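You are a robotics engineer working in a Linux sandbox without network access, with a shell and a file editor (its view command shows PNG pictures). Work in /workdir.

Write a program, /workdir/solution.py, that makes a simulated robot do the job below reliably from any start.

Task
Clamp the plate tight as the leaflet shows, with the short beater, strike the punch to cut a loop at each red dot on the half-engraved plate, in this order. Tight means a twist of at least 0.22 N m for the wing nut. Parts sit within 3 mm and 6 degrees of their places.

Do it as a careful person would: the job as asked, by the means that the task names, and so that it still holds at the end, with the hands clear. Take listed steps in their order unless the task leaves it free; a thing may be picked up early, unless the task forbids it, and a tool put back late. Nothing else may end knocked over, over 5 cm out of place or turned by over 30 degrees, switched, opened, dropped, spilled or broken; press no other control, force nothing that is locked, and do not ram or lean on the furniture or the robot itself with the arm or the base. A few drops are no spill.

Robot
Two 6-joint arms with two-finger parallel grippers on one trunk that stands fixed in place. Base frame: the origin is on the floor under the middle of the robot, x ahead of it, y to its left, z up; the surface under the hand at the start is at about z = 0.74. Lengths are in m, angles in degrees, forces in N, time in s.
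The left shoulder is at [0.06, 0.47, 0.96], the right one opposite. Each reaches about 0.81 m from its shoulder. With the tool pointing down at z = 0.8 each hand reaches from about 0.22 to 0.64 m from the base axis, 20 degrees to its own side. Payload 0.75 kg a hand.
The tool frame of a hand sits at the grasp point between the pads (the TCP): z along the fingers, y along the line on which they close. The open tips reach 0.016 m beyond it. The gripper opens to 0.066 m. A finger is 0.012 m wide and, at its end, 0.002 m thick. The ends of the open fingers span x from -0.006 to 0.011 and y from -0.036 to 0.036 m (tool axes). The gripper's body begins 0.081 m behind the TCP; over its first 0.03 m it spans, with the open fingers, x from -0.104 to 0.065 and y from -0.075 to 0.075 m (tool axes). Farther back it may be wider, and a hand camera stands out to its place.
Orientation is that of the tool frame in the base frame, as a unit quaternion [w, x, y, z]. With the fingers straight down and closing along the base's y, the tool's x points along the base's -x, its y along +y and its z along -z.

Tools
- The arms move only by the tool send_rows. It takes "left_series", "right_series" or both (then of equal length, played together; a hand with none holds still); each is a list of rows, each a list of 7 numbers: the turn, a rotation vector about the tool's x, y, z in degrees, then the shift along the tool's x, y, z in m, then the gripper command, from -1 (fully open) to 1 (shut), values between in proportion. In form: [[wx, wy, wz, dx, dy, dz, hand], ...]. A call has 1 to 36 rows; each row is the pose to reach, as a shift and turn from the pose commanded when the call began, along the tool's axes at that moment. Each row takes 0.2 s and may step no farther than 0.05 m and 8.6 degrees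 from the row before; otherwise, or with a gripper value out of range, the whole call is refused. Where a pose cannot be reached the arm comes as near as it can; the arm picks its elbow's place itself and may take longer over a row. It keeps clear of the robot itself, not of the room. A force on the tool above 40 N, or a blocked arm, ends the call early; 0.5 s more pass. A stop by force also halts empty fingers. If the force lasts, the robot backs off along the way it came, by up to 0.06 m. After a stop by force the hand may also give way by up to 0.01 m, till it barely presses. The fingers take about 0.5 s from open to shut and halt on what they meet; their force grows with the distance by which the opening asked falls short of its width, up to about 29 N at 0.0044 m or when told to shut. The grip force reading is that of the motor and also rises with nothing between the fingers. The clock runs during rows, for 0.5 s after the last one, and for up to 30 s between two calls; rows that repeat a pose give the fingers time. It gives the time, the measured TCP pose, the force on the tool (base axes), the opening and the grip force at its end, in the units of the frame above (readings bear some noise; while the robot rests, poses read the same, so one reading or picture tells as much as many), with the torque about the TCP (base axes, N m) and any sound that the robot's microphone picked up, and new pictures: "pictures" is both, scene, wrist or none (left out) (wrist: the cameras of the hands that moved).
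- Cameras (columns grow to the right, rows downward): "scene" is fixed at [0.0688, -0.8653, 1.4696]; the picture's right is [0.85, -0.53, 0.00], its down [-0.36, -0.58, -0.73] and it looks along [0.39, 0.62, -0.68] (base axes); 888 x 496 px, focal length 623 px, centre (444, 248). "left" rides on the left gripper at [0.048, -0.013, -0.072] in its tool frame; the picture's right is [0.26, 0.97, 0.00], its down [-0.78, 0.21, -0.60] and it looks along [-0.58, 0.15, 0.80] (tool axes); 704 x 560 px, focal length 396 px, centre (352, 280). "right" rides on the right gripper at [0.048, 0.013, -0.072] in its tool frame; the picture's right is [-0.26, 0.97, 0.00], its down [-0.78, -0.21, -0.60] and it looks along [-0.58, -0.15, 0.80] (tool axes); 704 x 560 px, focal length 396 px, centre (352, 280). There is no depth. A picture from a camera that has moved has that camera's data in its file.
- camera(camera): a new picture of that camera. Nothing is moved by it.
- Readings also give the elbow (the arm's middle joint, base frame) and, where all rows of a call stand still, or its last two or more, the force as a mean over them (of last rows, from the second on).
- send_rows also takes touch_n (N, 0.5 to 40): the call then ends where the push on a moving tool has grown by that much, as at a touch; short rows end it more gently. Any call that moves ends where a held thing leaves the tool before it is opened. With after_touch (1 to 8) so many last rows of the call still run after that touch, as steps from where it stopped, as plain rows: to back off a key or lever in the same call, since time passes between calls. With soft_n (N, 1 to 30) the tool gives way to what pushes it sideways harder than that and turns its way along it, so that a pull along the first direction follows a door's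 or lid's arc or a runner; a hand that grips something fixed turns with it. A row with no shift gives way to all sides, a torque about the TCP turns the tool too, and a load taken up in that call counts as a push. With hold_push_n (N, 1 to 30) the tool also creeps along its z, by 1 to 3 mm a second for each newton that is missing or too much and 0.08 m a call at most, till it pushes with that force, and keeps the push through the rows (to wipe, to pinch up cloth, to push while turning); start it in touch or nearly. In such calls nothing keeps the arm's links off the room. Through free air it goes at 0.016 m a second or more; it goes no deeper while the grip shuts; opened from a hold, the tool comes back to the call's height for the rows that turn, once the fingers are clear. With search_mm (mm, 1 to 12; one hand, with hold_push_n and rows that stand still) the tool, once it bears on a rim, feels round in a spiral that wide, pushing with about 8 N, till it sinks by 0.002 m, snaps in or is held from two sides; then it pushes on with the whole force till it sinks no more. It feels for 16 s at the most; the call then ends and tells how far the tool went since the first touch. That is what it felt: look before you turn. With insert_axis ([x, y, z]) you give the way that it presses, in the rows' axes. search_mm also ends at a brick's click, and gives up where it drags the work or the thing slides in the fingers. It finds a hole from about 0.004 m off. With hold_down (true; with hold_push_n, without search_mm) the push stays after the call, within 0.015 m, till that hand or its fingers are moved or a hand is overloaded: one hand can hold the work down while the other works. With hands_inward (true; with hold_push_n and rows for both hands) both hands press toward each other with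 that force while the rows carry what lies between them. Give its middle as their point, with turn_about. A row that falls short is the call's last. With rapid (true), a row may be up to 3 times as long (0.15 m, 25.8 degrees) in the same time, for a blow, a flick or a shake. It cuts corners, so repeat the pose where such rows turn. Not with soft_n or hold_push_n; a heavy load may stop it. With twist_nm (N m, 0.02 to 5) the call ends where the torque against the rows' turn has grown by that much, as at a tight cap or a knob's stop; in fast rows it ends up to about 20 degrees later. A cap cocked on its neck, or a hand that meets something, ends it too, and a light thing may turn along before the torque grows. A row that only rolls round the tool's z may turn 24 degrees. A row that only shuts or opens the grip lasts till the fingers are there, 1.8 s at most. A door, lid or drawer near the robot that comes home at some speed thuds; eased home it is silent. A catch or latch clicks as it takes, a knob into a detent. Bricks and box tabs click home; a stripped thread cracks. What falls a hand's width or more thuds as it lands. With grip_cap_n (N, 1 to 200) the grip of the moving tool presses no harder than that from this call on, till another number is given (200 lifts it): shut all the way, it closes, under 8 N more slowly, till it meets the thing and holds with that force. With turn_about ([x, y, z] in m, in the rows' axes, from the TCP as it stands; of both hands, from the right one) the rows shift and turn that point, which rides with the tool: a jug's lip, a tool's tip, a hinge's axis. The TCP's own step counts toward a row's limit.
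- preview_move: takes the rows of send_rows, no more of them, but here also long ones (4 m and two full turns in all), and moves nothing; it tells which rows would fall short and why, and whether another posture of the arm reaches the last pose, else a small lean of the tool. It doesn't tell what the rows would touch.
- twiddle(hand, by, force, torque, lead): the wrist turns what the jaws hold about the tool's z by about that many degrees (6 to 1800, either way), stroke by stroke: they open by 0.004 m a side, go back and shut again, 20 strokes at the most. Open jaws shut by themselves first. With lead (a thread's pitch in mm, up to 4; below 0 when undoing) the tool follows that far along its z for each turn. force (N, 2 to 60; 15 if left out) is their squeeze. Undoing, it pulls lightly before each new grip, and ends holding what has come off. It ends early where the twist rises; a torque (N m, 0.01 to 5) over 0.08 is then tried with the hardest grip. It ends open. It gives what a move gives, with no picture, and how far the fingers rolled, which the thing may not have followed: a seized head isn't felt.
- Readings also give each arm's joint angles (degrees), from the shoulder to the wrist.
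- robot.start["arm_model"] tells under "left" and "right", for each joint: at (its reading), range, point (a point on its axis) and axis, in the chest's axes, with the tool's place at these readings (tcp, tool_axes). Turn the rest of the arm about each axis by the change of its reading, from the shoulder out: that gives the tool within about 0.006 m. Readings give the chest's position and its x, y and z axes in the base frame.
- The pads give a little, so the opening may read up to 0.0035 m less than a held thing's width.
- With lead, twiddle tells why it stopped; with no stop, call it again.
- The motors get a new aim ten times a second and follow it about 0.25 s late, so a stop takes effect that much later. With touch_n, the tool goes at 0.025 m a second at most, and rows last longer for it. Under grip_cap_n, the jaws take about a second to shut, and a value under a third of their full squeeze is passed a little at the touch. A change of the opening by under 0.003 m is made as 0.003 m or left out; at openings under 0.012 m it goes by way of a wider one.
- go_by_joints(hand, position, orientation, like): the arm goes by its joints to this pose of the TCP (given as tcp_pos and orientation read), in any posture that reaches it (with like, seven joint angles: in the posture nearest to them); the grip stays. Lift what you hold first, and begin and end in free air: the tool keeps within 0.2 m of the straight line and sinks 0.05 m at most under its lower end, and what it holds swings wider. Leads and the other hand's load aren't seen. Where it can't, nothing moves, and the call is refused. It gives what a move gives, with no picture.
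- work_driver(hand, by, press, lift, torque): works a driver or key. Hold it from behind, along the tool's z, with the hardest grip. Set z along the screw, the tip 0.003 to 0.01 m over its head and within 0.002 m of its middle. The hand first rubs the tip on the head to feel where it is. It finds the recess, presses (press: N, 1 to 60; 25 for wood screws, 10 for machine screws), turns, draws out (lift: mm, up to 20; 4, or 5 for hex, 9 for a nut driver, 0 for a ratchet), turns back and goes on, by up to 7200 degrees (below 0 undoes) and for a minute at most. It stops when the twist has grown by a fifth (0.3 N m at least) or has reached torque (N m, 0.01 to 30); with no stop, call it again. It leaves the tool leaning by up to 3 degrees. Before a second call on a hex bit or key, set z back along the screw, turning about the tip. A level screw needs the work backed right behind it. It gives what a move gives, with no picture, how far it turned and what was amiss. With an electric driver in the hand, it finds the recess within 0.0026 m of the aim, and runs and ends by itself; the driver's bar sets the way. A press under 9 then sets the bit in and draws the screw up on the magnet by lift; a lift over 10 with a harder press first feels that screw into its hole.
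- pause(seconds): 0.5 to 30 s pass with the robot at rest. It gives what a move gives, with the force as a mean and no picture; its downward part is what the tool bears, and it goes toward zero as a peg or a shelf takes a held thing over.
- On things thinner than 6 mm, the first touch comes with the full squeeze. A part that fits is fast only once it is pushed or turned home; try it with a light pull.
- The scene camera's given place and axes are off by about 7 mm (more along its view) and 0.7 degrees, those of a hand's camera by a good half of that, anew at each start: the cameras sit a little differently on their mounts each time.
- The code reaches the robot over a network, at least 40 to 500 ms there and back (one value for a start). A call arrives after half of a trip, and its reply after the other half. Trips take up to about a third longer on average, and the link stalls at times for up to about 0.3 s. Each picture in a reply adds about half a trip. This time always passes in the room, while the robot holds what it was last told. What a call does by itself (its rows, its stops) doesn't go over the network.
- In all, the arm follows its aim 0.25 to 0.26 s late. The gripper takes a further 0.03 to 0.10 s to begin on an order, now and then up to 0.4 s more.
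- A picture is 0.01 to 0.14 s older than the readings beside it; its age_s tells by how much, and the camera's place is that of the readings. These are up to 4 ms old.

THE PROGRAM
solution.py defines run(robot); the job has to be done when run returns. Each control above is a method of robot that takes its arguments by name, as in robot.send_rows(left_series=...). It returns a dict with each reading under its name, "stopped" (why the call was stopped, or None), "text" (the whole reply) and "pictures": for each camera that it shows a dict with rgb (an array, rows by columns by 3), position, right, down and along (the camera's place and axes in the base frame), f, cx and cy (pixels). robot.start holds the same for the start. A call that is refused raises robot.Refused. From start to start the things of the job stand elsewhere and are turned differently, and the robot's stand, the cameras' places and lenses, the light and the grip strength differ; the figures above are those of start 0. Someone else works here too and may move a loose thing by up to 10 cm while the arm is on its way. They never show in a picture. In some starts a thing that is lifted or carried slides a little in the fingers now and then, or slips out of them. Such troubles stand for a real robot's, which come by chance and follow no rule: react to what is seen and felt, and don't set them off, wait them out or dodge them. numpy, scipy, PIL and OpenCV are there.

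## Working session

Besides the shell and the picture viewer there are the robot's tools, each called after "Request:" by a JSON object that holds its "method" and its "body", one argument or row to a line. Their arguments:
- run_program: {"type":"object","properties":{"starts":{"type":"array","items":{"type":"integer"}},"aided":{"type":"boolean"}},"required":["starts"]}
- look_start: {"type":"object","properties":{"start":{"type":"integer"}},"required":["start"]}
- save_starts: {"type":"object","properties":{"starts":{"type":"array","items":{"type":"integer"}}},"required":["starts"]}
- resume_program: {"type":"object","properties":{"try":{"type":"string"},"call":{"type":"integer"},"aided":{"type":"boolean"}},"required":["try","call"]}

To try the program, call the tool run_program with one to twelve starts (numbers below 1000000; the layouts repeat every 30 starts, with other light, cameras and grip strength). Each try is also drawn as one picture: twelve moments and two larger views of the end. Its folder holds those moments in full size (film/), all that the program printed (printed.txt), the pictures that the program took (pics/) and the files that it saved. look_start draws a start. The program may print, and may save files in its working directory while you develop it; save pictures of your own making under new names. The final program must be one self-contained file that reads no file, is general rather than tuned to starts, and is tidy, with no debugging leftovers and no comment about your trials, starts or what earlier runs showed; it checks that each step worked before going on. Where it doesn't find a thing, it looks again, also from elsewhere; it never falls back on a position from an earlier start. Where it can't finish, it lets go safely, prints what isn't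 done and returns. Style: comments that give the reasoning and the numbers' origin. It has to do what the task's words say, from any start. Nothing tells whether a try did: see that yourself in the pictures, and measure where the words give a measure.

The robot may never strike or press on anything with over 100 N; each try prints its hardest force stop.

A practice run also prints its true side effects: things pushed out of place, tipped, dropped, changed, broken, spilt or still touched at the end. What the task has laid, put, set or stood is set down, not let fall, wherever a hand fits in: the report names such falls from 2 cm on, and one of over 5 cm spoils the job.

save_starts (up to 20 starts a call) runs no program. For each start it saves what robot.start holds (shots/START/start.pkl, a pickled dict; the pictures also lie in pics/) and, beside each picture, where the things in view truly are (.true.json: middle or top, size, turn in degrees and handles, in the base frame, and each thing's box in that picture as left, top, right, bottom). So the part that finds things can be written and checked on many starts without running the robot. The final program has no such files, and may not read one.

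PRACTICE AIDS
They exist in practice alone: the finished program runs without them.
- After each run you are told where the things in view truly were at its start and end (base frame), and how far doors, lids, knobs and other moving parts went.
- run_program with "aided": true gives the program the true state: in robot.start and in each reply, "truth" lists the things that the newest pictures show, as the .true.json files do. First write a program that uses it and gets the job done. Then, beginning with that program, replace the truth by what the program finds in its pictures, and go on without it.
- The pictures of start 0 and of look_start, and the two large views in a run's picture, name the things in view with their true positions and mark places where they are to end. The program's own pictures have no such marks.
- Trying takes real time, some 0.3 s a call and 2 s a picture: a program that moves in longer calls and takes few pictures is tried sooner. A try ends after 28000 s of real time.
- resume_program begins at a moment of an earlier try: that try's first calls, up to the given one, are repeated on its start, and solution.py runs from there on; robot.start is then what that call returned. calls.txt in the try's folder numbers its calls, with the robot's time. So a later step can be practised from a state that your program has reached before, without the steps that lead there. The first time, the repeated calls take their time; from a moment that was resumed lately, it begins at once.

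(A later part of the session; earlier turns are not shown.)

Request:
{"method": "run_program", "body": {
  "starts": [90,93,103,116,117,91,95,96,99,101,102,105],
  "aided": true
}}

```text
start 90: the program ran to its end; ended at 2448 s after 1481 calls; force stops 0; side effects: chase punch is still touched; picture: runs/058_start90/film.png
truly, at the start (base frame, m): round anvil middle [0.483, 0.41, 0.749], turned 123.0 degrees; leather ring middle [0.564, 0.164, 0.749], turned -102.0 degrees; half-engraved plate middle [0.346, 0.258, 0.754], turned 12.0 degrees; heel post middle [0.38, -0.269, 0.76], turned 9.0 degrees; clamp strap middle [0.64, -0.111, 0.746], turned -93.0 degrees; heel post middle [0.537, -0.372, 0.76], turned -109.0 degrees; clamp strap middle [0.428, -0.374, 0.746], turned -41.0 degrees; heel post middle [0.569, -0.452, 0.76], turned 179.0 degrees; clamp strap middle [0.637, -0.264, 0.746], turned 113.0 degrees; wing nut middle [0.639, -0.187, 0.747], turned -19.0 degrees; wing nut middle [0.269, -0.146, 0.747], turned 73.0 degrees; wing nut middle [0.535, -0.246, 0.747], turned -152.0 degrees; short beater middle [0.464, -0.569, 0.762], turned -176.0 degrees
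truly, at the end (base frame, m): half-engraved plate middle [0.456, -0.062, 0.796], turned -89.0 degrees; heel post middle [0.59, -0.06, 0.79], turned -101.0 degrees; clamp strap middle [0.564, -0.061, 0.816], turned -7.0 degrees; heel post middle [0.387, 0.057, 0.79], turned 63.0 degrees; clamp strap middle [0.401, 0.034, 0.816], turned -60.0 degrees; heel post middle [0.388, -0.176, 0.79], turned 93.0 degrees; clamp strap middle [0.401, -0.153, 0.816], turned 60.0 degrees; wing nut middle [0.563, -0.06, 0.835], turned 56.0 degrees; wing nut middle [0.401, -0.154, 0.835], turned 147.0 degrees; wing nut middle [0.401, 0.034, 0.835], turned 77.0 degrees; short beater middle [0.393, -0.086, 1.108], turned -15.0 degrees; teal punch middle [0.415, -0.086, 0.85], turned -137.0 degrees; leaflet middle [0.801, -0.128, 0.873], turned -94.0 degrees
giving up: there is no clear way for the arm
trouble: there is no clear way for the arm
trouble: there is no clear way for the arm
trouble: there is no clear way for the arm
trouble: there is no clear way for the arm
not done: cut the loops and put the tools back

start 93: the program ran to its end; ended at 1398 s after 691 calls; force stops 0; side effects: none; picture: runs/058_start93/film.png
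truly, at the start (base frame, m): round anvil middle [0.435, 0.3, 0.749], turned -37.0 degrees; leather ring middle [0.567, 0.141, 0.749], turned 84.0 degrees; half-engraved plate middle [0.373, 0.155, 0.754], turned -179.0 degrees; heel post middle [0.495, -0.354, 0.76], turned 177.0 degrees; clamp strap middle [0.621, -0.314, 0.746], turned -20.0 degrees; heel post middle [0.454, -0.556, 0.76], turned -47.0 degrees; clamp strap middle [0.345, -0.325, 0.746], turned -19.0 degrees; heel post middle [0.556, -0.345, 0.76], turned 172.0 degrees; clamp strap middle [0.332, -0.219, 0.746], turned 50.0 degrees; wing nut middle [0.723, -0.477, 0.747], turned 119.0 degrees; wing nut middle [0.569, -0.605, 0.747], turned 134.0 degrees; wing nut middle [0.684, -0.164, 0.747], turned -104.0 degrees; short beater middle [0.496, -0.446, 0.762], turned 3.0 degrees; teal punch middle [0.552, 0.286, 0.806], turned -107.0 degrees
truly, at the end (base frame, m): leather ring middle [0.505, -0.109, 0.779], turned 105.0 degrees; half-engraved plate middle [0.503, -0.108, 0.796], turned -90.0 degrees; heel post middle [0.438, 0.007, 0.79], turned 166.0 degrees; clamp strap middle [0.614, -0.109, 0.816], turned -1.0 degrees; heel post middle [0.64, -0.11, 0.79], turned -95.0 degrees; clamp strap middle [0.451, -0.016, 0.816], turned -60.0 degrees; heel post middle [0.438, -0.227, 0.79], turned -60.0 degrees; clamp strap middle [0.452, -0.204, 0.816], turned 60.0 degrees; wing nut middle [0.451, -0.016, 0.842], turned 98.0 degrees; wing nut middle [0.613, -0.11, 0.842], turned 165.0 degrees; wing nut middle [0.69, -0.148, 0.747], turned -85.0 degrees; short beater middle [0.496, -0.446, 0.762], turned 3.0 degrees; teal punch middle [0.552, 0.286, 0.806], turned -107.0 degrees; punch stand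 middle [0.554, 0.288, 0.761], turned -107.0 degrees
trouble: the nut is not in the hand
trouble: the post is not seen in its place
trouble: stopped in row 6 (right hand): the held thing left the tool; the commanded pose is now the measured one
trouble: stopped in row 17 (right hand): the held thing left the tool; the commanded pose is now the measured one
giving up: no hand can take a nut
not done: put the clamp together; tighten the wing nuts; cut the loops and put the tools back

start 103: the program ran to its end; ended at 1044 s after 486 calls; force stops 0; side effects: none; picture: runs/058_start103/film.png
truly, at the start (base frame, m): round anvil middle [0.313, 0.175, 0.749], turned -50.0 degrees; leather ring middle [0.566, 0.311, 0.749], turned -117.0 degrees; half-engraved plate middle [0.351, 0.322, 0.754], turned -91.0 degrees; heel post middle [0.555, -0.118, 0.76], turned 40.0 degrees; clamp strap middle [0.412, -0.156, 0.746], turned 111.0 degrees; heel post middle [0.317, -0.271, 0.76], turned -46.0 degrees; clamp strap middle [0.49, -0.245, 0.746], turned -152.0 degrees; heel post middle [0.288, -0.151, 0.76], turned -42.0 degrees; clamp strap middle [0.579, -0.2, 0.746], turned -166.0 degrees; wing nut middle [0.318, -0.095, 0.747], turned -37.0 degrees; wing nut middle [0.631, -0.044, 0.747], turned 136.0 degrees; wing nut middle [0.416, -0.281, 0.747], turned -3.0 degrees; short beater middle [0.652, -0.424, 0.762], turned 50.0 degrees
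truly, at the end (base frame, m): leather ring middle [0.454, 0.04, 0.779], turned -139.0 degrees; half-engraved plate middle [0.455, 0.039, 0.796], turned -87.0 degrees; heel post middle [0.388, 0.157, 0.79], turned 22.0 degrees; clamp strap middle [0.562, 0.04, 0.816], turned 0.0 degrees; heel post middle [0.388, -0.076, 0.79], turned 87.0 degrees; clamp strap middle [0.401, 0.133, 0.816], turned -60.0 degrees; heel post middle [0.59, 0.04, 0.79], turned 38.0 degrees; clamp strap middle [0.401, -0.053, 0.816], turned -120.0 degrees; wing nut middle [0.401, 0.134, 0.842], turned 121.0 degrees; wing nut middle [0.643, -0.033, 0.747], turned -155.0 degrees; wing nut middle [0.563, 0.04, 0.842], turned 112.0 degrees; short beater middle [0.652, -0.424, 0.762], turned 50.0 degrees; teal punch middle [0.556, 0.471, 0.806], turned -52.0 degrees; punch stand middle [0.555, 0.473, 0.761], turned -52.0 degrees
trouble: the nut is not in the hand
giving up: no hand can take a nut
not done: put the clamp together; tighten the wing nuts; cut the loops and put the tools back

start 116: the program ran to its end; ended at 1890 s after 919 calls; force stops 0; side effects: none; picture: runs/058_start116/film.png
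truly, at the start (base frame, m): round anvil middle [0.421, 0.453, 0.749], turned 86.0 degrees; leather ring middle [0.606, 0.258, 0.749], turned -86.0 degrees; half-engraved plate middle [0.401, 0.26, 0.754], turned 11.0 degrees; heel post middle [0.419, -0.131, 0.76], turned 154.0 degrees; clamp strap middle [0.498, -0.184, 0.746], turned -134.0 degrees; heel post middle [0.651, -0.228, 0.76], turned 49.0 degrees; clamp strap middle [0.508, -0.342, 0.746], turned 137.0 degrees; heel post middle [0.644, -0.084, 0.76], turned -64.0 degrees; clamp strap middle [0.68, -0.286, 0.746], turned -172.0 degrees; wing nut middle [0.365, -0.139, 0.747], turned 74.0 degrees; wing nut middle [0.755, -0.261, 0.747], turned 65.0 degrees; wing nut middle [0.32, -0.03, 0.747], turned -70.0 degrees; short beater middle [0.563, -0.441, 0.762], turned 12.0 degrees
truly, at the end (base frame, m): leather ring middle [0.505, 0.039, 0.779], turned -109.0 degrees; half-engraved plate middle [0.505, 0.041, 0.796], turned -91.0 degrees; heel post middle [0.641, 0.04, 0.79], turned -178.0 degrees; clamp strap middle [0.452, -0.053, 0.816], turned -121.0 degrees; heel post middle [0.438, 0.157, 0.79], turned -57.0 degrees; clamp strap middle [0.612, 0.041, 0.816], turned 179.0 degrees; heel post middle [0.437, -0.077, 0.79], turned -10.0 degrees; clamp strap middle [0.451, 0.135, 0.816], turned 120.0 degrees; wing nut middle [0.451, 0.134, 0.842], turned 122.0 degrees; wing nut middle [0.785, -0.238, 0.747], turned 102.0 degrees; wing nut middle [0.613, 0.04, 0.842], turned 23.0 degrees; short beater middle [0.563, -0.441, 0.762], turned 12.0 degrees; teal punch middle [0.687, 0.408, 0.806], turned -125.0 degrees
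trouble: the nut is not in the hand
trouble: the nut is not in the hand
trouble: the fingers do not get round the nut
trouble: the fingers do not get round the nut
trouble: the fingers do not get round the nut
trouble: the fingers do not get round the nut
trouble: the fingers do not get round the nut
trouble: the fingers do not get round the nut
trouble: the fingers do not get round the nut
trouble: the fingers do not get round the nut
trouble: the fingers do not get round the nut
trouble: the fingers do not get round the nut
trouble: the nut is not in the hand
giving up: no hand can take a nut
not done: put the clamp together; tighten the wing nuts; cut the loops and put the tools back

start 117: the program ran to its end; ended at 2629 s after 1618 calls; force stops 0; side effects: none; picture: runs/058_start117/film.png
truly, at the start (base frame, m): round anvil middle [0.486, 0.472, 0.749], turned -54.0 degrees; leather ring middle [0.559, 0.295, 0.749], turned -112.0 degrees; half-engraved plate middle [0.344, 0.333, 0.754], turned -86.0 degrees; heel post middle [0.328, -0.194, 0.76], turned 73.0 degrees; clamp strap middle [0.514, -0.322, 0.746], turned 23.0 degrees; heel post middle [0.645, -0.013, 0.76], turned -6.0 degrees; clamp strap middle [0.435, -0.213, 0.746], turned 35.0 degrees; heel post middle [0.383, -0.141, 0.76], turned 109.0 degrees; clamp strap middle [0.581, -0.254, 0.746], turned -83.0 degrees; wing nut middle [0.51, -0.243, 0.747], turned 1.0 degrees; wing nut middle [0.335, -0.383, 0.747], turned -42.0 degrees; wing nut middle [0.607, -0.097, 0.747], turned -39.0 degrees; short beater middle [0.526, -0.426, 0.762], turned 3.0 degrees
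truly, at the end (base frame, m): leather ring middle [0.456, 0.04, 0.779], turned -133.0 degrees; half-engraved plate middle [0.456, 0.042, 0.796], turned -89.0 degrees; heel post middle [0.387, -0.077, 0.79], turned 88.0 degrees; clamp strap middle [0.4, 0.133, 0.816], turned -61.0 degrees; clamp strap middle [0.564, 0.04, 0.816], turned 172.0 degrees; heel post middle [0.387, 0.157, 0.79], turned 64.0 degrees; clamp strap middle [0.402, -0.053, 0.816], turned -123.0 degrees; wing nut middle [0.401, -0.053, 0.835], turned 62.0 degrees; wing nut middle [0.401, 0.134, 0.835], turned 106.0 degrees; short beater middle [0.526, -0.425, 0.762], turned 3.0 degrees; teal punch middle [0.6, 0.454, 0.805], turned -50.0 degrees; punch stand middle [0.595, 0.451, 0.761], turned -57.0 degrees
trouble: stopped in row 5 (left hand): the held thing left the tool; the commanded pose is now the measured one
trouble: the strap is not where it was
done

start 91: the program ran to its end; ended at 854 s after 380 calls; force stops 0; side effects: none; picture: runs/058_start91/film.png
truly, at the start (base frame, m): round anvil middle [0.417, 0.453, 0.749], turned -31.0 degrees; leather ring middle [0.619, 0.245, 0.749], turned -95.0 degrees; half-engraved plate middle [0.355, 0.283, 0.754], turned -86.0 degrees; heel post middle [0.444, -0.333, 0.76], turned -159.0 degrees; clamp strap middle [0.611, -0.185, 0.746], turned 166.0 degrees; heel post middle [0.489, -0.391, 0.76], turned -163.0 degrees; clamp strap middle [0.596, -0.394, 0.746], turned 93.0 degrees; heel post middle [0.45, -0.209, 0.76], turned 127.0 degrees; clamp strap middle [0.377, -0.21, 0.746], turned 131.0 degrees; wing nut middle [0.539, -0.281, 0.747], turned -21.0 degrees; wing nut middle [0.303, -0.249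, 0.747], turned -102.0 degrees; short beater middle [0.439, -0.469, 0.762], turned 7.0 degrees
truly, at the end (base frame, m): half-engraved plate middle [0.456, -0.012, 0.796], turned -89.0 degrees; heel post middle [0.59, -0.01, 0.79], turned -88.0 degrees; clamp strap middle [0.401, -0.103, 0.816], turned -120.0 degrees; heel post middle [0.388, 0.107, 0.79], turned -97.0 degrees; clamp strap middle [0.401, 0.084, 0.816], turned -59.0 degrees; heel post middle [0.387, -0.127, 0.79], turned 20.0 degrees; clamp strap middle [0.563, -0.011, 0.816], turned -1.0 degrees; wing nut middle [0.305, -0.162, 0.747], turned 159.0 degrees; wing nut middle [0.567, -0.003, 0.844], turned 153.0 degrees; short beater middle [0.439, -0.469, 0.762], turned 7.0 degrees; teal punch middle [0.649, 0.387, 0.806], turned -91.0 degrees
trouble: the nut is not seen in its place
giving up: no hand can take a nut
not done: put the clamp together; tighten the wing nuts; cut the loops and put the tools back

start 95: the program ran to its end; ended at 2067 s after 1113 calls; force stops 0; side effects: none; picture: runs/058_start95/film.png
truly, at the start (base frame, m): round anvil middle [0.406, 0.318, 0.749], turned -113.0 degrees; leather ring middle [0.579, 0.126, 0.749], turned 95.0 degrees; half-engraved plate middle [0.36, 0.118, 0.754], turned 102.0 degrees; heel post middle [0.325, -0.392, 0.76], turned 135.0 degrees; clamp strap middle [0.413, -0.363, 0.746], turned -155.0 degrees; heel post middle [0.643, -0.124, 0.76], turned -29.0 degrees; clamp strap middle [0.404, -0.595, 0.746], turned 144.0 degrees; heel post middle [0.541, -0.318, 0.76], turned 88.0 degrees; clamp strap middle [0.59, -0.394, 0.746], turned 129.0 degrees; wing nut middle [0.397, -0.458, 0.747], turned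 163.0 degrees; wing nut middle [0.357, -0.293, 0.747], turned 87.0 degrees; wing nut middle [0.284, -0.295, 0.747], turned -104.0 degrees; short beater middle [0.45, -0.525, 0.762], turned 0.0 degrees; teal punch middle [0.647, 0.264, 0.806], turned -120.0 degrees; punch stand middle [0.649, 0.266, 0.761], turned -120.0 degrees
truly, at the end (base frame, m): leather ring middle [0.455, -0.11, 0.779], turned 102.0 degrees; half-engraved plate middle [0.454, -0.111, 0.796], turned -90.0 degrees; heel post middle [0.388, -0.226, 0.79], turned -40.0 degrees; clamp strap middle [0.401, -0.017, 0.816], turned 121.0 degrees; heel post middle [0.59, -0.11, 0.79], turned -179.0 degrees; clamp strap middle [0.4, -0.204, 0.816], turned -120.0 degrees; heel post middle [0.388, 0.008, 0.79], turned -157.0 degrees; clamp strap middle [0.562, -0.111, 0.816], turned -179.0 degrees; wing nut middle [0.563, -0.11, 0.835], turned 121.0 degrees; wing nut middle [0.401, -0.016, 0.835], turned 78.0 degrees; wing nut middle [0.401, -0.203, 0.835], turned 136.0 degrees; short beater middle [0.448, -0.526, 0.762], turned 0.0 degrees
done

start 96: the program ran to its end; ended at 2391 s after 1358 calls; force stops 0; side effects: none; picture: runs/058_start96/film.png
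truly, at the start (base frame, m): round anvil middle [0.445, 0.35, 0.749], turned -6.0 degrees; leather ring middle [0.629, 0.227, 0.749], turned -77.0 degrees; half-engraved plate middle [0.407, 0.198, 0.754], turned 102.0 degrees; heel post middle [0.575, -0.353, 0.76], turned -60.0 degrees; clamp strap middle [0.317, -0.164, 0.746], turned -59.0 degrees; heel post middle [0.325, -0.337, 0.76], turned 65.0 degrees; clamp strap middle [0.652, -0.429, 0.746], turned -27.0 degrees; heel post middle [0.352, -0.402, 0.76], turned -8.0 degrees; clamp strap middle [0.606, -0.245, 0.746], turned -66.0 degrees; wing nut middle [0.398, -0.231, 0.747], turned -117.0 degrees; wing nut middle [0.507, -0.345, 0.747], turned 129.0 degrees; wing nut middle [0.497, -0.284, 0.747], turned 28.0 degrees; short beater middle [0.445, -0.573, 0.762], turned 158.0 degrees
truly, at the end (base frame, m): leather ring middle [0.506, -0.06, 0.779], turned -78.0 degrees; half-engraved plate middle [0.506, -0.062, 0.796], turned -91.0 degrees; heel post middle [0.64, -0.06, 0.79], turned -120.0 degrees; clamp strap middle [0.613, -0.061, 0.816], turned 1.0 degrees; heel post middle [0.438, 0.057, 0.79], turned 124.0 degrees; clamp strap middle [0.452, 0.033, 0.816], turned 120.0 degrees; heel post middle [0.437, -0.177, 0.79], turned 172.0 degrees; clamp strap middle [0.45, -0.153, 0.816], turned 58.0 degrees; wing nut middle [0.613, -0.06, 0.835], turned 61.0 degrees; wing nut middle [0.451, -0.154, 0.835], turned 107.0 degrees; wing nut middle [0.451, 0.034, 0.835], turned 75.0 degrees; short beater middle [0.46, -0.58, 0.762], turned 158.0 degrees; teal punch middle [0.624, 0.36, 0.805], turned -98.0 degrees; punch stand middle [0.619, 0.364, 0.761], turned -94.0 degrees
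trouble: the nut is not seen in its place
done

start 99: the program ran to its end; ended at 2433 s after 1521 calls; force stops 0; side effects: none; picture: runs/058_start99/film.png
truly, at the start (base frame, m): round anvil middle [0.479, 0.43, 0.749], turned -86.0 degrees; leather ring middle [0.593, 0.247, 0.749], turned -87.0 degrees; half-engraved plate middle [0.348, 0.26, 0.754], turned -77.0 degrees; heel post middle [0.545, -0.385, 0.76], turned 84.0 degrees; clamp strap middle [0.501, -0.223, 0.746], turned -21.0 degrees; heel post middle [0.452, -0.298, 0.76], turned 178.0 degrees; clamp strap middle [0.356, -0.233, 0.746], turned -141.0 degrees; heel post middle [0.621, -0.107, 0.76], turned -9.0 degrees; clamp strap middle [0.266, -0.172, 0.746], turned 69.0 degrees; wing nut middle [0.467, -0.373, 0.747], turned -65.0 degrees; wing nut middle [0.297, -0.397, 0.747], turned 81.0 degrees; wing nut middle [0.625, -0.298, 0.747], turned 96.0 degrees; short beater middle [0.381, -0.53, 0.762], turned -27.0 degrees
truly, at the end (base frame, m): leather ring middle [0.456, -0.01, 0.779], turned -98.0 degrees; half-engraved plate middle [0.455, -0.01, 0.796], turned -90.0 degrees; heel post middle [0.388, 0.107, 0.79], turned -111.0 degrees; clamp strap middle [0.563, -0.01, 0.816], turned 10.0 degrees; heel post middle [0.59, -0.01, 0.79], turned 100.0 degrees; clamp strap middle [0.401, -0.103, 0.816], turned -120.0 degrees; heel post middle [0.388, -0.126, 0.79], turned 56.0 degrees; clamp strap middle [0.401, 0.083, 0.816], turned 121.0 degrees; wing nut middle [0.401, 0.084, 0.835], turned 83.0 degrees; wing nut middle [0.563, -0.01, 0.835], turned 113.0 degrees; wing nut middle [0.401, -0.104, 0.835], turned 150.0 degrees; short beater middle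 [0.381, -0.53, 0.762], turned -27.0 degrees; teal punch middle [0.555, 0.375, 0.805], turned -84.0 degrees; punch stand middle [0.553, 0.381, 0.761], turned -88.0 degrees
trouble: stopped in row 5 (right hand): the held thing left the tool; the commanded pose is now the measured one
trouble: stopped in row 5 (right hand): the held thing left the tool; the commanded pose is now the measured one
trouble: stopped in row 1 (right hand): the held thing left the tool; the commanded pose is now the measured one
done

start 101: the program ran to its end; ended at 2229 s after 1354 calls; force stops 16, the hardest at 40 N; side effects: none; picture: runs/058_start101/film.png
truly, at the start (base frame, m): round anvil middle [0.522, 0.371, 0.749], turned -162.0 degrees; leather ring middle [0.566, 0.201, 0.749], turned -88.0 degrees; half-engraved plate middle [0.376, 0.269, 0.754], turned 89.0 degrees; heel post middle [0.501, -0.404, 0.76], turned -74.0 degrees; clamp strap middle [0.515, -0.294, 0.746], turned 52.0 degrees; heel post middle [0.659, -0.277, 0.76], turned 15.0 degrees; clamp strap middle [0.337, -0.241, 0.746], turned -117.0 degrees; heel post middle [0.666, -0.221, 0.76], turned -144.0 degrees; clamp strap middle [0.638, -0.407, 0.746], turned 51.0 degrees; wing nut middle [0.404, -0.278, 0.747], turned -65.0 degrees; wing nut middle [0.314, -0.115, 0.747], turned -84.0 degrees; wing nut middle [0.358, -0.368, 0.747], turned -7.0 degrees; short beater middle [0.504, -0.548, 0.762], turned -17.0 degrees
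truly, at the end (base frame, m): leather ring middle [0.506, -0.061, 0.779], turned -64.0 degrees; half-engraved plate middle [0.506, -0.063, 0.796], turned -90.0 degrees; clamp strap middle [0.451, 0.033, 0.816], turned 119.0 degrees; heel post middle [0.438, 0.057, 0.79], turned 26.0 degrees; clamp strap middle [0.45, -0.154, 0.816], turned -120.0 degrees; heel post middle [0.438, -0.177, 0.79], turned -64.0 degrees; clamp strap middle [0.612, -0.061, 0.816], turned 0.0 degrees; wing nut middle [0.451, -0.154, 0.835], turned 40.0 degrees; wing nut middle [0.451, 0.034, 0.836], turned -48.0 degrees; wing nut middle [0.613, -0.06, 0.835], turned 163.0 degrees; short beater middle [0.504, -0.548, 0.762], turned -17.0 degrees; teal punch middle [0.609, 0.328, 0.806], turned -98.0 degrees; punch stand middle [0.61, 0.331, 0.761], turned -98.0 degrees
trouble: stopped in row 7 (right hand): the held thing left the tool; the commanded pose is now the measured one
trouble: stopped in row 4 (right hand): the force on the tool passed its limit at 40 N (the readings are from after the stop); the commanded pose is now the measured one
trouble: stopped in row 3 (right hand): the force on the tool passed its limit at 40 N (the readings are from after the stop); the commanded pose is now the measured one
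trouble: stopped in row 2 (right hand): the force on the tool passed its limit at 40 N (the readings are from after the stop); the commanded pose is now the measured one
trouble: stopped in row 11 (right hand): the force on the tool passed its limit at 40 N (the readings are from after the stop); the commanded pose is now the measured one
trouble: stopped in row 3 (right hand): the force on the tool passed its limit at 40 N (the readings are from after the stop); the commanded pose is now the measured one
trouble: stopped in row 3 (right hand): the force on the tool passed its limit at 40 N (the readings are from after the stop); the commanded pose is now the measured one
trouble: stopped in row 4 (right hand): the force on the tool passed its limit at 40 N (the readings are from after the stop); the commanded pose is now the measured one
giving up: stopped in row 2 (right hand): the force on the tool passed its limit at 40 N (the readings are from after the stop); the commanded pose is now the measured one
not done: tighten the wing nuts; cut the loops and put the tools back

start 102: the program ran to its end; ended at 2217 s after 1127 calls; force stops 1, the hardest at 40 N; side effects: none; picture: runs/058_start102/film.png
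truly, at the start (base frame, m): round anvil middle [0.47, 0.368, 0.749], turned 10.0 degrees; leather ring middle [0.612, 0.106, 0.749], turned -103.0 degrees; half-engraved plate middle [0.36, 0.136, 0.754], turned -86.0 degrees; heel post middle [0.369, -0.285, 0.76], turned -18.0 degrees; clamp strap middle [0.666, -0.216, 0.746], turned 158.0 degrees; heel post middle [0.558, -0.328, 0.76], turned -113.0 degrees; clamp strap middle [0.501, -0.401, 0.746], turned -18.0 degrees; heel post middle [0.347, -0.405, 0.76], turned 143.0 degrees; clamp strap middle [0.582, -0.472, 0.746], turned -139.0 degrees; wing nut middle [0.617, -0.297, 0.747], turned 44.0 degrees; wing nut middle [0.685, -0.498, 0.747], turned -36.0 degrees; wing nut middle [0.271, -0.371, 0.747], turned -76.0 degrees; short beater middle [0.383, -0.593, 0.762], turned 154.0 degrees
truly, at the end (base frame, m): leather ring middle [0.455, -0.109, 0.779], turned -102.0 degrees; half-engraved plate middle [0.455, -0.109, 0.796], turned -89.0 degrees; heel post middle [0.59, -0.11, 0.79], turned -153.0 degrees; clamp strap middle [0.401, -0.203, 0.816], turned -124.0 degrees; heel post middle [0.388, 0.007, 0.79], turned -15.0 degrees; clamp strap middle [0.402, -0.016, 0.816], turned 120.0 degrees; heel post middle [0.387, -0.227, 0.79], turned -36.0 degrees; clamp strap middle [0.563, -0.11, 0.816], turned -180.0 degrees; wing nut middle [0.401, -0.204, 0.835], turned 86.0 degrees; wing nut middle [0.563, -0.11, 0.835], turned 121.0 degrees; wing nut middle [0.401, -0.016, 0.835], turned 65.0 degrees; short beater middle [0.391, -0.598, 0.762], turned 153.0 degrees; teal punch middle [0.629, 0.303, 0.805], turned -79.0 degrees
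done

start 105: the program ran to its end; ended at 3454 s after 1754 calls; force stops 0; side effects: none; picture: runs/058_start105/film.png
truly, at the start (base frame, m): round anvil middle [0.524, 0.486, 0.749], turned -100.0 degrees; leather ring middle [0.639, 0.305, 0.749], turned -8.0 degrees; half-engraved plate middle [0.373, 0.343, 0.754], turned -76.0 degrees; heel post middle [0.481, -0.311, 0.76], turned 163.0 degrees; clamp strap middle [0.641, -0.11, 0.746], turned -159.0 degrees; heel post middle [0.56, -0.302, 0.76], turned -51.0 degrees; clamp strap middle [0.407, -0.142, 0.746], turned 155.0 degrees; heel post middle [0.623, -0.288, 0.76], turned -157.0 degrees; clamp strap middle [0.744, -0.266, 0.746], turned 174.0 degrees; wing nut middle [0.338, -0.333, 0.747], turned 12.0 degrees; wing nut middle [0.321, -0.101, 0.747], turned -44.0 degrees; wing nut middle [0.655, -0.203, 0.747], turned -60.0 degrees; short beater middle [0.512, -0.473, 0.762], turned 36.0 degrees
truly, at the end (base frame, m): half-engraved plate middle [0.504, 0.039, 0.796], turned -90.0 degrees; heel post middle [0.64, 0.04, 0.79], turned -66.0 degrees; clamp strap middle [0.45, -0.054, 0.816], turned -124.0 degrees; heel post middle [0.438, 0.157, 0.79], turned 51.0 degrees; clamp strap middle [0.613, 0.04, 0.816], turned 146.0 degrees; heel post middle [0.437, -0.076, 0.79], turned -122.0 degrees; clamp strap middle [0.451, 0.134, 0.816], turned 120.0 degrees; wing nut middle [0.613, 0.04, 0.835], turned 73.0 degrees; wing nut middle [0.451, 0.134, 0.835], turned 84.0 degrees; wing nut middle [0.451, -0.054, 0.835], turned 30.0 degrees; short beater middle [0.511, -0.473, 0.762], turned 37.0 degrees
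trouble: the strap is not where it was
trouble: the fingers do not get round the punch
trouble: the fingers do not get round the punch
trouble: the fingers do not get round the punch
done
```

```bash
cd /workdir; ls; wc -l src/*.py; cat log.sh; cat build.sh
```

```text
__pycache__
build.sh
log.sh
old
pics
runs
shots
solution.py
src
start0
tmp
tools_montage.py
   208 src/10_kin.py
   189 src/20_shapes.py
   222 src/30_vision.py
   243 src/40_arm.py
   120 src/50_calib.py
   219 src/55_search.py
   254 src/60_plan.py
    52 src/65_places.py
   214 src/70_shop.py
   286 src/75_handle.py
   115 src/78_build.py
   225 src/80_screw.py
   366 src/85_strike.py
    37 src/90_run.py
     5 src/dev_a.py
     5 src/dev_b.py
    19 src/dev_c.py
    24 src/dev_close.py
    16 src/dev_d.py
    25 src/dev_e.py
    13 src/dev_f.py
    20 src/dev_g.py
    17 src/dev_h.py
    15 src/dev_r.py
    33 src/dev_survey.py
    36 src/dev_t.py
    15 src/dev_u.py
   111 src/dev_util.py
  3104 total
#!/bin/bash
# log.sh RUN [START] : condensed log
d=$(ls -d /workdir/runs/${1}_start${2:-*} | tail -1); cat $d/log.txt | sed 's/np.float64//g; s/  */ /g; s/\[ /[/g' | cut -c1-${W:-160}
#!/bin/bash
# build.sh [dev files...]
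cd /workdir; cat src/[0-9]*.py > solution.py
if [ $# -gt 0 ]; then cat src/dev_util.py >> solution.py; for f in "$@"; do cat src/dev_$f.py >> solution.py; done; fi
cat src/[0-9]*.py src/dev_util.py > tmp/sol.py
python3 -m py_compile solution.py && echo built $(wc -l < solution.py)
```

```bash
cd /workdir; cat src/80_screw.py
```

```text
# ----------------------------------------------------------------------------------------------
# Turning the wing nuts. An upright hand takes a nut by the tips of its wings and rolls it half a
# turn at a time. Over the far stud the hand has to slant, and a slanted hand can swing only a
# quarter turn round the stud; so there it takes the nut by its tips and by one wing in turn.
# ----------------------------------------------------------------------------------------------

RUN_DOWN = 2150                                 # degrees from where a nut hangs to where it meets the strap
# N m over the reading of a free-running nut. That reading is good to 0.05 N m, so the nut gets 0.22 with room to spare.
TIGHT = 0.35
# The tips span 40.6 mm. Asking 5 mm less gives the full squeeze; but should they slip, the fingers
# do not close past the wings, which would wedge the nut loose again.
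ON_TIPS, CLEAR_OF_NUT, HOVER = 35.5 * MM, 58 * MM, 14 * MM
ROLL = np.array([0, 0, 0, 0, 0, 1.0])


class Winding:
    """Works one nut. The hand's `angle` round the stud is zero when it points away from its shoulder."""

    def __init__(self, shop, nut):
        self.shop, self.nut, self.by_wing = shop, nut, False
        self.stud, self.wings = pos(nut.pose)[:2], heading(nut.pose[:3, 0])
        self.turned, self.gap = 0.0, np.inf     # degrees gone, and the height over the strap as last seen
        self.idle = []                          # angles and twists read while the nut ran free
        side = nearest_side(nut.middle)
        self.arm, self.outward = shop.arms[side], heading(nut.middle - SHOULDER[side])
        # The least slant that keeps elbow and wrist well bent. `share` of a stroke is made by swinging
        # round the stud and the rest by rolling, which tips the fingers but needs no reach.
        for self.span, self.share, self.slant in itertools.chain(
                itertools.product([180], [0], range(0, 13, 2)),
                itertools.product([90], (1, 0.9, 0.8, 0.7, 0.6), range(20, 54, 2))):
            q = ik(side, self.pose(np.array([0, self.span / 2])))
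            if q[:, 2].min() > 34 and q[:, 4].min() > 19:
                dbg("winding", side, self.span, self.share, self.slant)
                return
        raise Failed("no hand reaches a nut to turn it")

    @property
    def foot(self):
        return self.shop.block[2, 3] + np.interp(self.turned, [0, RUN_DOWN], [NUT_LOOSE, STRAP_TOP]) * MM

    @property
    def angle(self):
        return wrap(heading(self.arm.tool[:3, 1]) - 90 - self.outward)

    def pose(self, angle):
        """The tool's pose in the grip. A wing is taken in its middle, clear of hub and stud."""
        out, up, depth = np.array((13, 20, 11) if self.by_wing else (0, 19, 5 if self.share else 8)) * MM
        rest = np.radians((1 - self.share) * angle)
        roll = np.degrees(np.arctan2(np.sin(rest), np.cos(rest) * np.cos(np.radians(self.slant))))
        return (shift(*self.stud, self.foot + up) @ shift(*-polar(out, self.outward + angle), 0)
                @ pointing(self.outward + self.share * angle, self.slant) @ turn(2, -roll) @ shift(0, 0, -depth))

    def arc(self, first, last, up=0.0):
        """Postures from one angle to another, both included."""
        angles = np.linspace(first, last, 2 + int(abs(first - last) * self.share / 7.6))
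        return [posture(self.arm.side, shift(up * EZ) @ self.pose(angle), self.arm.q) for angle in angles]

    def roll(self, degrees):
        self.arm.ease([self.arm.aim - ROLL * degrees], 0.055)

    def miss(self, angle):
        """How far the pads are from where they should be."""
        return pos((self.arm.tool - self.pose(angle)) @ shift(0.01 * EZ))

    def glance(self):
        """Sees where the nut is for this arm and how its wings stand; tells whether it is seen."""
        nut, view, fits = self.nut, self.arm.look(), []
        guess = shift(*self.stud, self.foot) @ turn(2, self.wings)
        for lag in (0, 25, -25, 50, 75, 100, -50):
            fits.append(fit_shape([view], NUT, guess @ turn(2, lag), freedom([2.5] * 3, [1, 1, 15]),
                                  (22, 14, 8, 5, 3, 3), self.shop.solids(nut.middle, nut)))
            if fits[-1].match > 0.7:
                break
        fit = max(fits, key=lambda fit: fit.match)
        lag = wrap(heading(fit.pose[:3, 0]) - self.wings - 40, 180) + 40
        dbg("glance", nut, view, fit, (pos(fit.pose) - pos(guess)) * 1e3, "lag %.0f" % lag, tru(self.shop, self.arm, 'nut', nut.middle), tru(self.shop, self.arm, 'strap', nut.middle))
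        if fit.match > 0.45:
            self.stud, self.wings = pos(fit.pose)[:2], self.wings + lag
            self.turned = self.turned and max(self.turned - lag, 0)
            self.gap = fit.pose[2, 3] - self.shop.block[2, 3] - STRAP_TOP * MM
            nut.pose = shift(*pos(nut.pose)[:2], self.foot) @ turn(2, self.wings)
        return fit.match > 0.45

    def sight(self):
        """Comes to the nut from anywhere."""
        shop, arm, terrain = self.shop, self.arm, self.shop.terrain()
        arm.open_to(MAX_OPENING)
        for angle in (20, -25, 45):
            shop.travel(arm, lookout(shop, arm, self.nut, self.pose(angle), terrain), terrain)
            if self.glance():
                return
        raise Moved(self.nut)

    def choose(self):
        """Picks the grip that suits the wings; gives the angle at which the stroke begins."""
        wings = self.wings - self.outward
        # For the last strokes the tips are taken askew, so that the squeeze helps the turn.
        lead = 15 * (self.turned > RUN_DOWN - self.span)
        if not self.share:
            return wrap(wings - 110, 180) + 20 + lead
        start = wrap(wings - 8, 90) + 8
        self.by_wing = abs(wrap(wings - start, 180)) < 1
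        return min(start + lead * (not self.by_wing), 50)

    def state(self, angle):
        a = self.arm; M = np.array(a.reply[a.side + '_ft_torque'])
        return '%s %.0f w %.1f G %.0f Mz %.2f miss %s dq %s' % ('WING' if self.by_wing else 'tips', angle, a.opening * 1e3, a.reply[a.side + '_grasp_force'], M[2], (self.miss(angle) * 1e3).round(1), a.q - a.aim)

    def take(self):
        """Swings back and takes the nut; gives the angle there, or None if that went amiss."""
        arm, start = self.arm, self.choose()
        arm.open_to(CLEAR_OF_NUT)
        if self.share or abs(self.miss(self.angle)).max() > 4 * MM:
            # Coming down to the hover leaves the shoulder's friction taken up for the last bit.
            arm.follow(self.arc(self.angle, start, HOVER + 8 * MM) + [arm.dipped(self.arc(start, start)[0], -HOVER)], 0.03)
        else:
            self.roll(start - self.angle)
        dbg("hover", self.state(start))
        if not self.glance():
            return self.sight()
        start = self.choose()
        if abs(start - self.angle) > 30:
            return None
        if abs(self.miss(start)).max() > 2.5 * MM:
            arm.descend(arm.line_up(self.pose(start), HOVER - 2 * MM, 0.01 * EZ, 1.5 * MM), speed=0.006)
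        elif abs(start - self.angle) > 3:
            self.roll(start - self.angle)
        if abs(self.miss(start)).max() > 4 * MM:
            dbg("MISS", self.state(start))
            return None
        arm.set_grip(0 if self.by_wing else ON_TIPS)
        dbg("grip", self.state(start))
        least, most = (1.5, 8) if self.by_wing else (33, 44)
        if least * MM < arm.opening < most * MM:
            return start
        return arm.set_grip(CLEAR_OF_NUT)

    def twist(self, angle):
        """The twist on the nut: the reading, less what the joints' friction gave at this angle before."""
        reading = self.arm.reply[self.arm.side + "_ft_torque"][2]
        angles, readings = np.array(self.idle or [(0, reading)]).T
        weights = np.exp(-0.5 * ((angles - angle) / 8) ** 2) + 1e-3
        if self.turned < RUN_DOWN - self.span - 50 and reading < TIGHT:
            self.idle.append((angle, reading))
        return reading - np.average(readings, weights=weights)

    def stroke(self):
        """Turns the nut as far as the hand goes, or till it resists. Gives the twist that it bore
        if it was TIGHT or the grip gave way, and else zero."""
        arm, start = self.arm, self.take()
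        if start is None:
            return 0.0
        last = -self.span / 2
        angle, twists, openings, gave = start, [0.0], [arm.opening], False
        try:
            while angle > last and max(twists) < TIGHT and not gave:
                # Till it has caught the thread, the nut is kept down so that it stays on its stud.
                loose, late = self.turned < 200, self.turned + start - angle > RUN_DOWN - 30
                step = min(6 if late else 16 if loose or self.share else 31, angle - last)
                if self.share:
                    arm.ease(self.arc(angle, angle - step, -3 * MM * loose)[1:], 0.02, hold=1 + late)
                else:
                    self.roll(-step)
                angle -= step
                twists.append(self.twist(angle))
                openings.append(arm.opening)
                gave = (arm.opening > min(openings) + 1.5 * MM if self.by_wing else arm.opening < max(openings) - 1.5 * MM)
                if loose and self.miss(angle)[2] > 5 * MM:
                    break
        except Lost:
            gave = True
        self.wings, self.turned = self.wings - start + self.angle, self.turned + start - self.angle
        if max(twists) > TIGHT / 2:
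            arm.relax()
        with contextlib.suppress(Lost):
            arm.set_grip(CLEAR_OF_NUT)
        dbg("stroke", int(self.turned), gave, np.array(twists[1:]), *([(np.array(openings) * 1e3).round(1)] if self.turned > RUN_DOWN else []))
        return max(twists) if gave or max(twists) >= TIGHT else 0.0

    def wind(self, tight):
        """Runs the nut down till it is just short of the strap, or tightens it."""
        self.sight()
        wanted = TIGHT - 0.05
        for _ in range(60):
            if not tight and self.turned > RUN_DOWN - 200:
                return self.arm.rise(0.03)
            try:
                twist = self.stroke()
                if twist > wanted:
                    self.arm.rise(0.03)
                    self.sight()
                    # Seen from close by, a nut looks up to 2.5 mm higher than it is.
                    if self.turned > RUN_DOWN - 300 and self.gap < 4 * MM:
                        return
                elif twist:
                    # A grip that gives way early is tried anew; weak fingers may get no further than this.
                    wanted = max(wanted - 0.025, 0.22)
            except (Lost, Stopped) as trouble:
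                if isinstance(trouble, Moved):
                    raise
                self.arm.open_to(CLEAR_OF_NUT)
                get_clear(self.shop, trouble)
                self.sight()
        raise Failed("a nut does not get tight")


def tighten_clamp(shop, places):
    """All nuts are run down before any is tightened, so that the plate is not tipped."""
    windings = {place: Winding(shop, place.thing) for place in places}
    steps = [(place, False) for place in places[::-1]] + [(place, True) for place in places]
    for attempt in range(len(steps) + 3):
        place, tight = steps[0]
        try:
            windings[place].wind(tight)
            steps.pop(0)
        except Moved as trouble:                # it has come off its stud
            recover(shop, place.thing, trouble)
            place.thing.placed = False
            fit_part(shop, place)
            windings[place] = Winding(shop, place.thing)
        if not steps:
            return
    raise Failed("a nut keeps coming off its stud")
```

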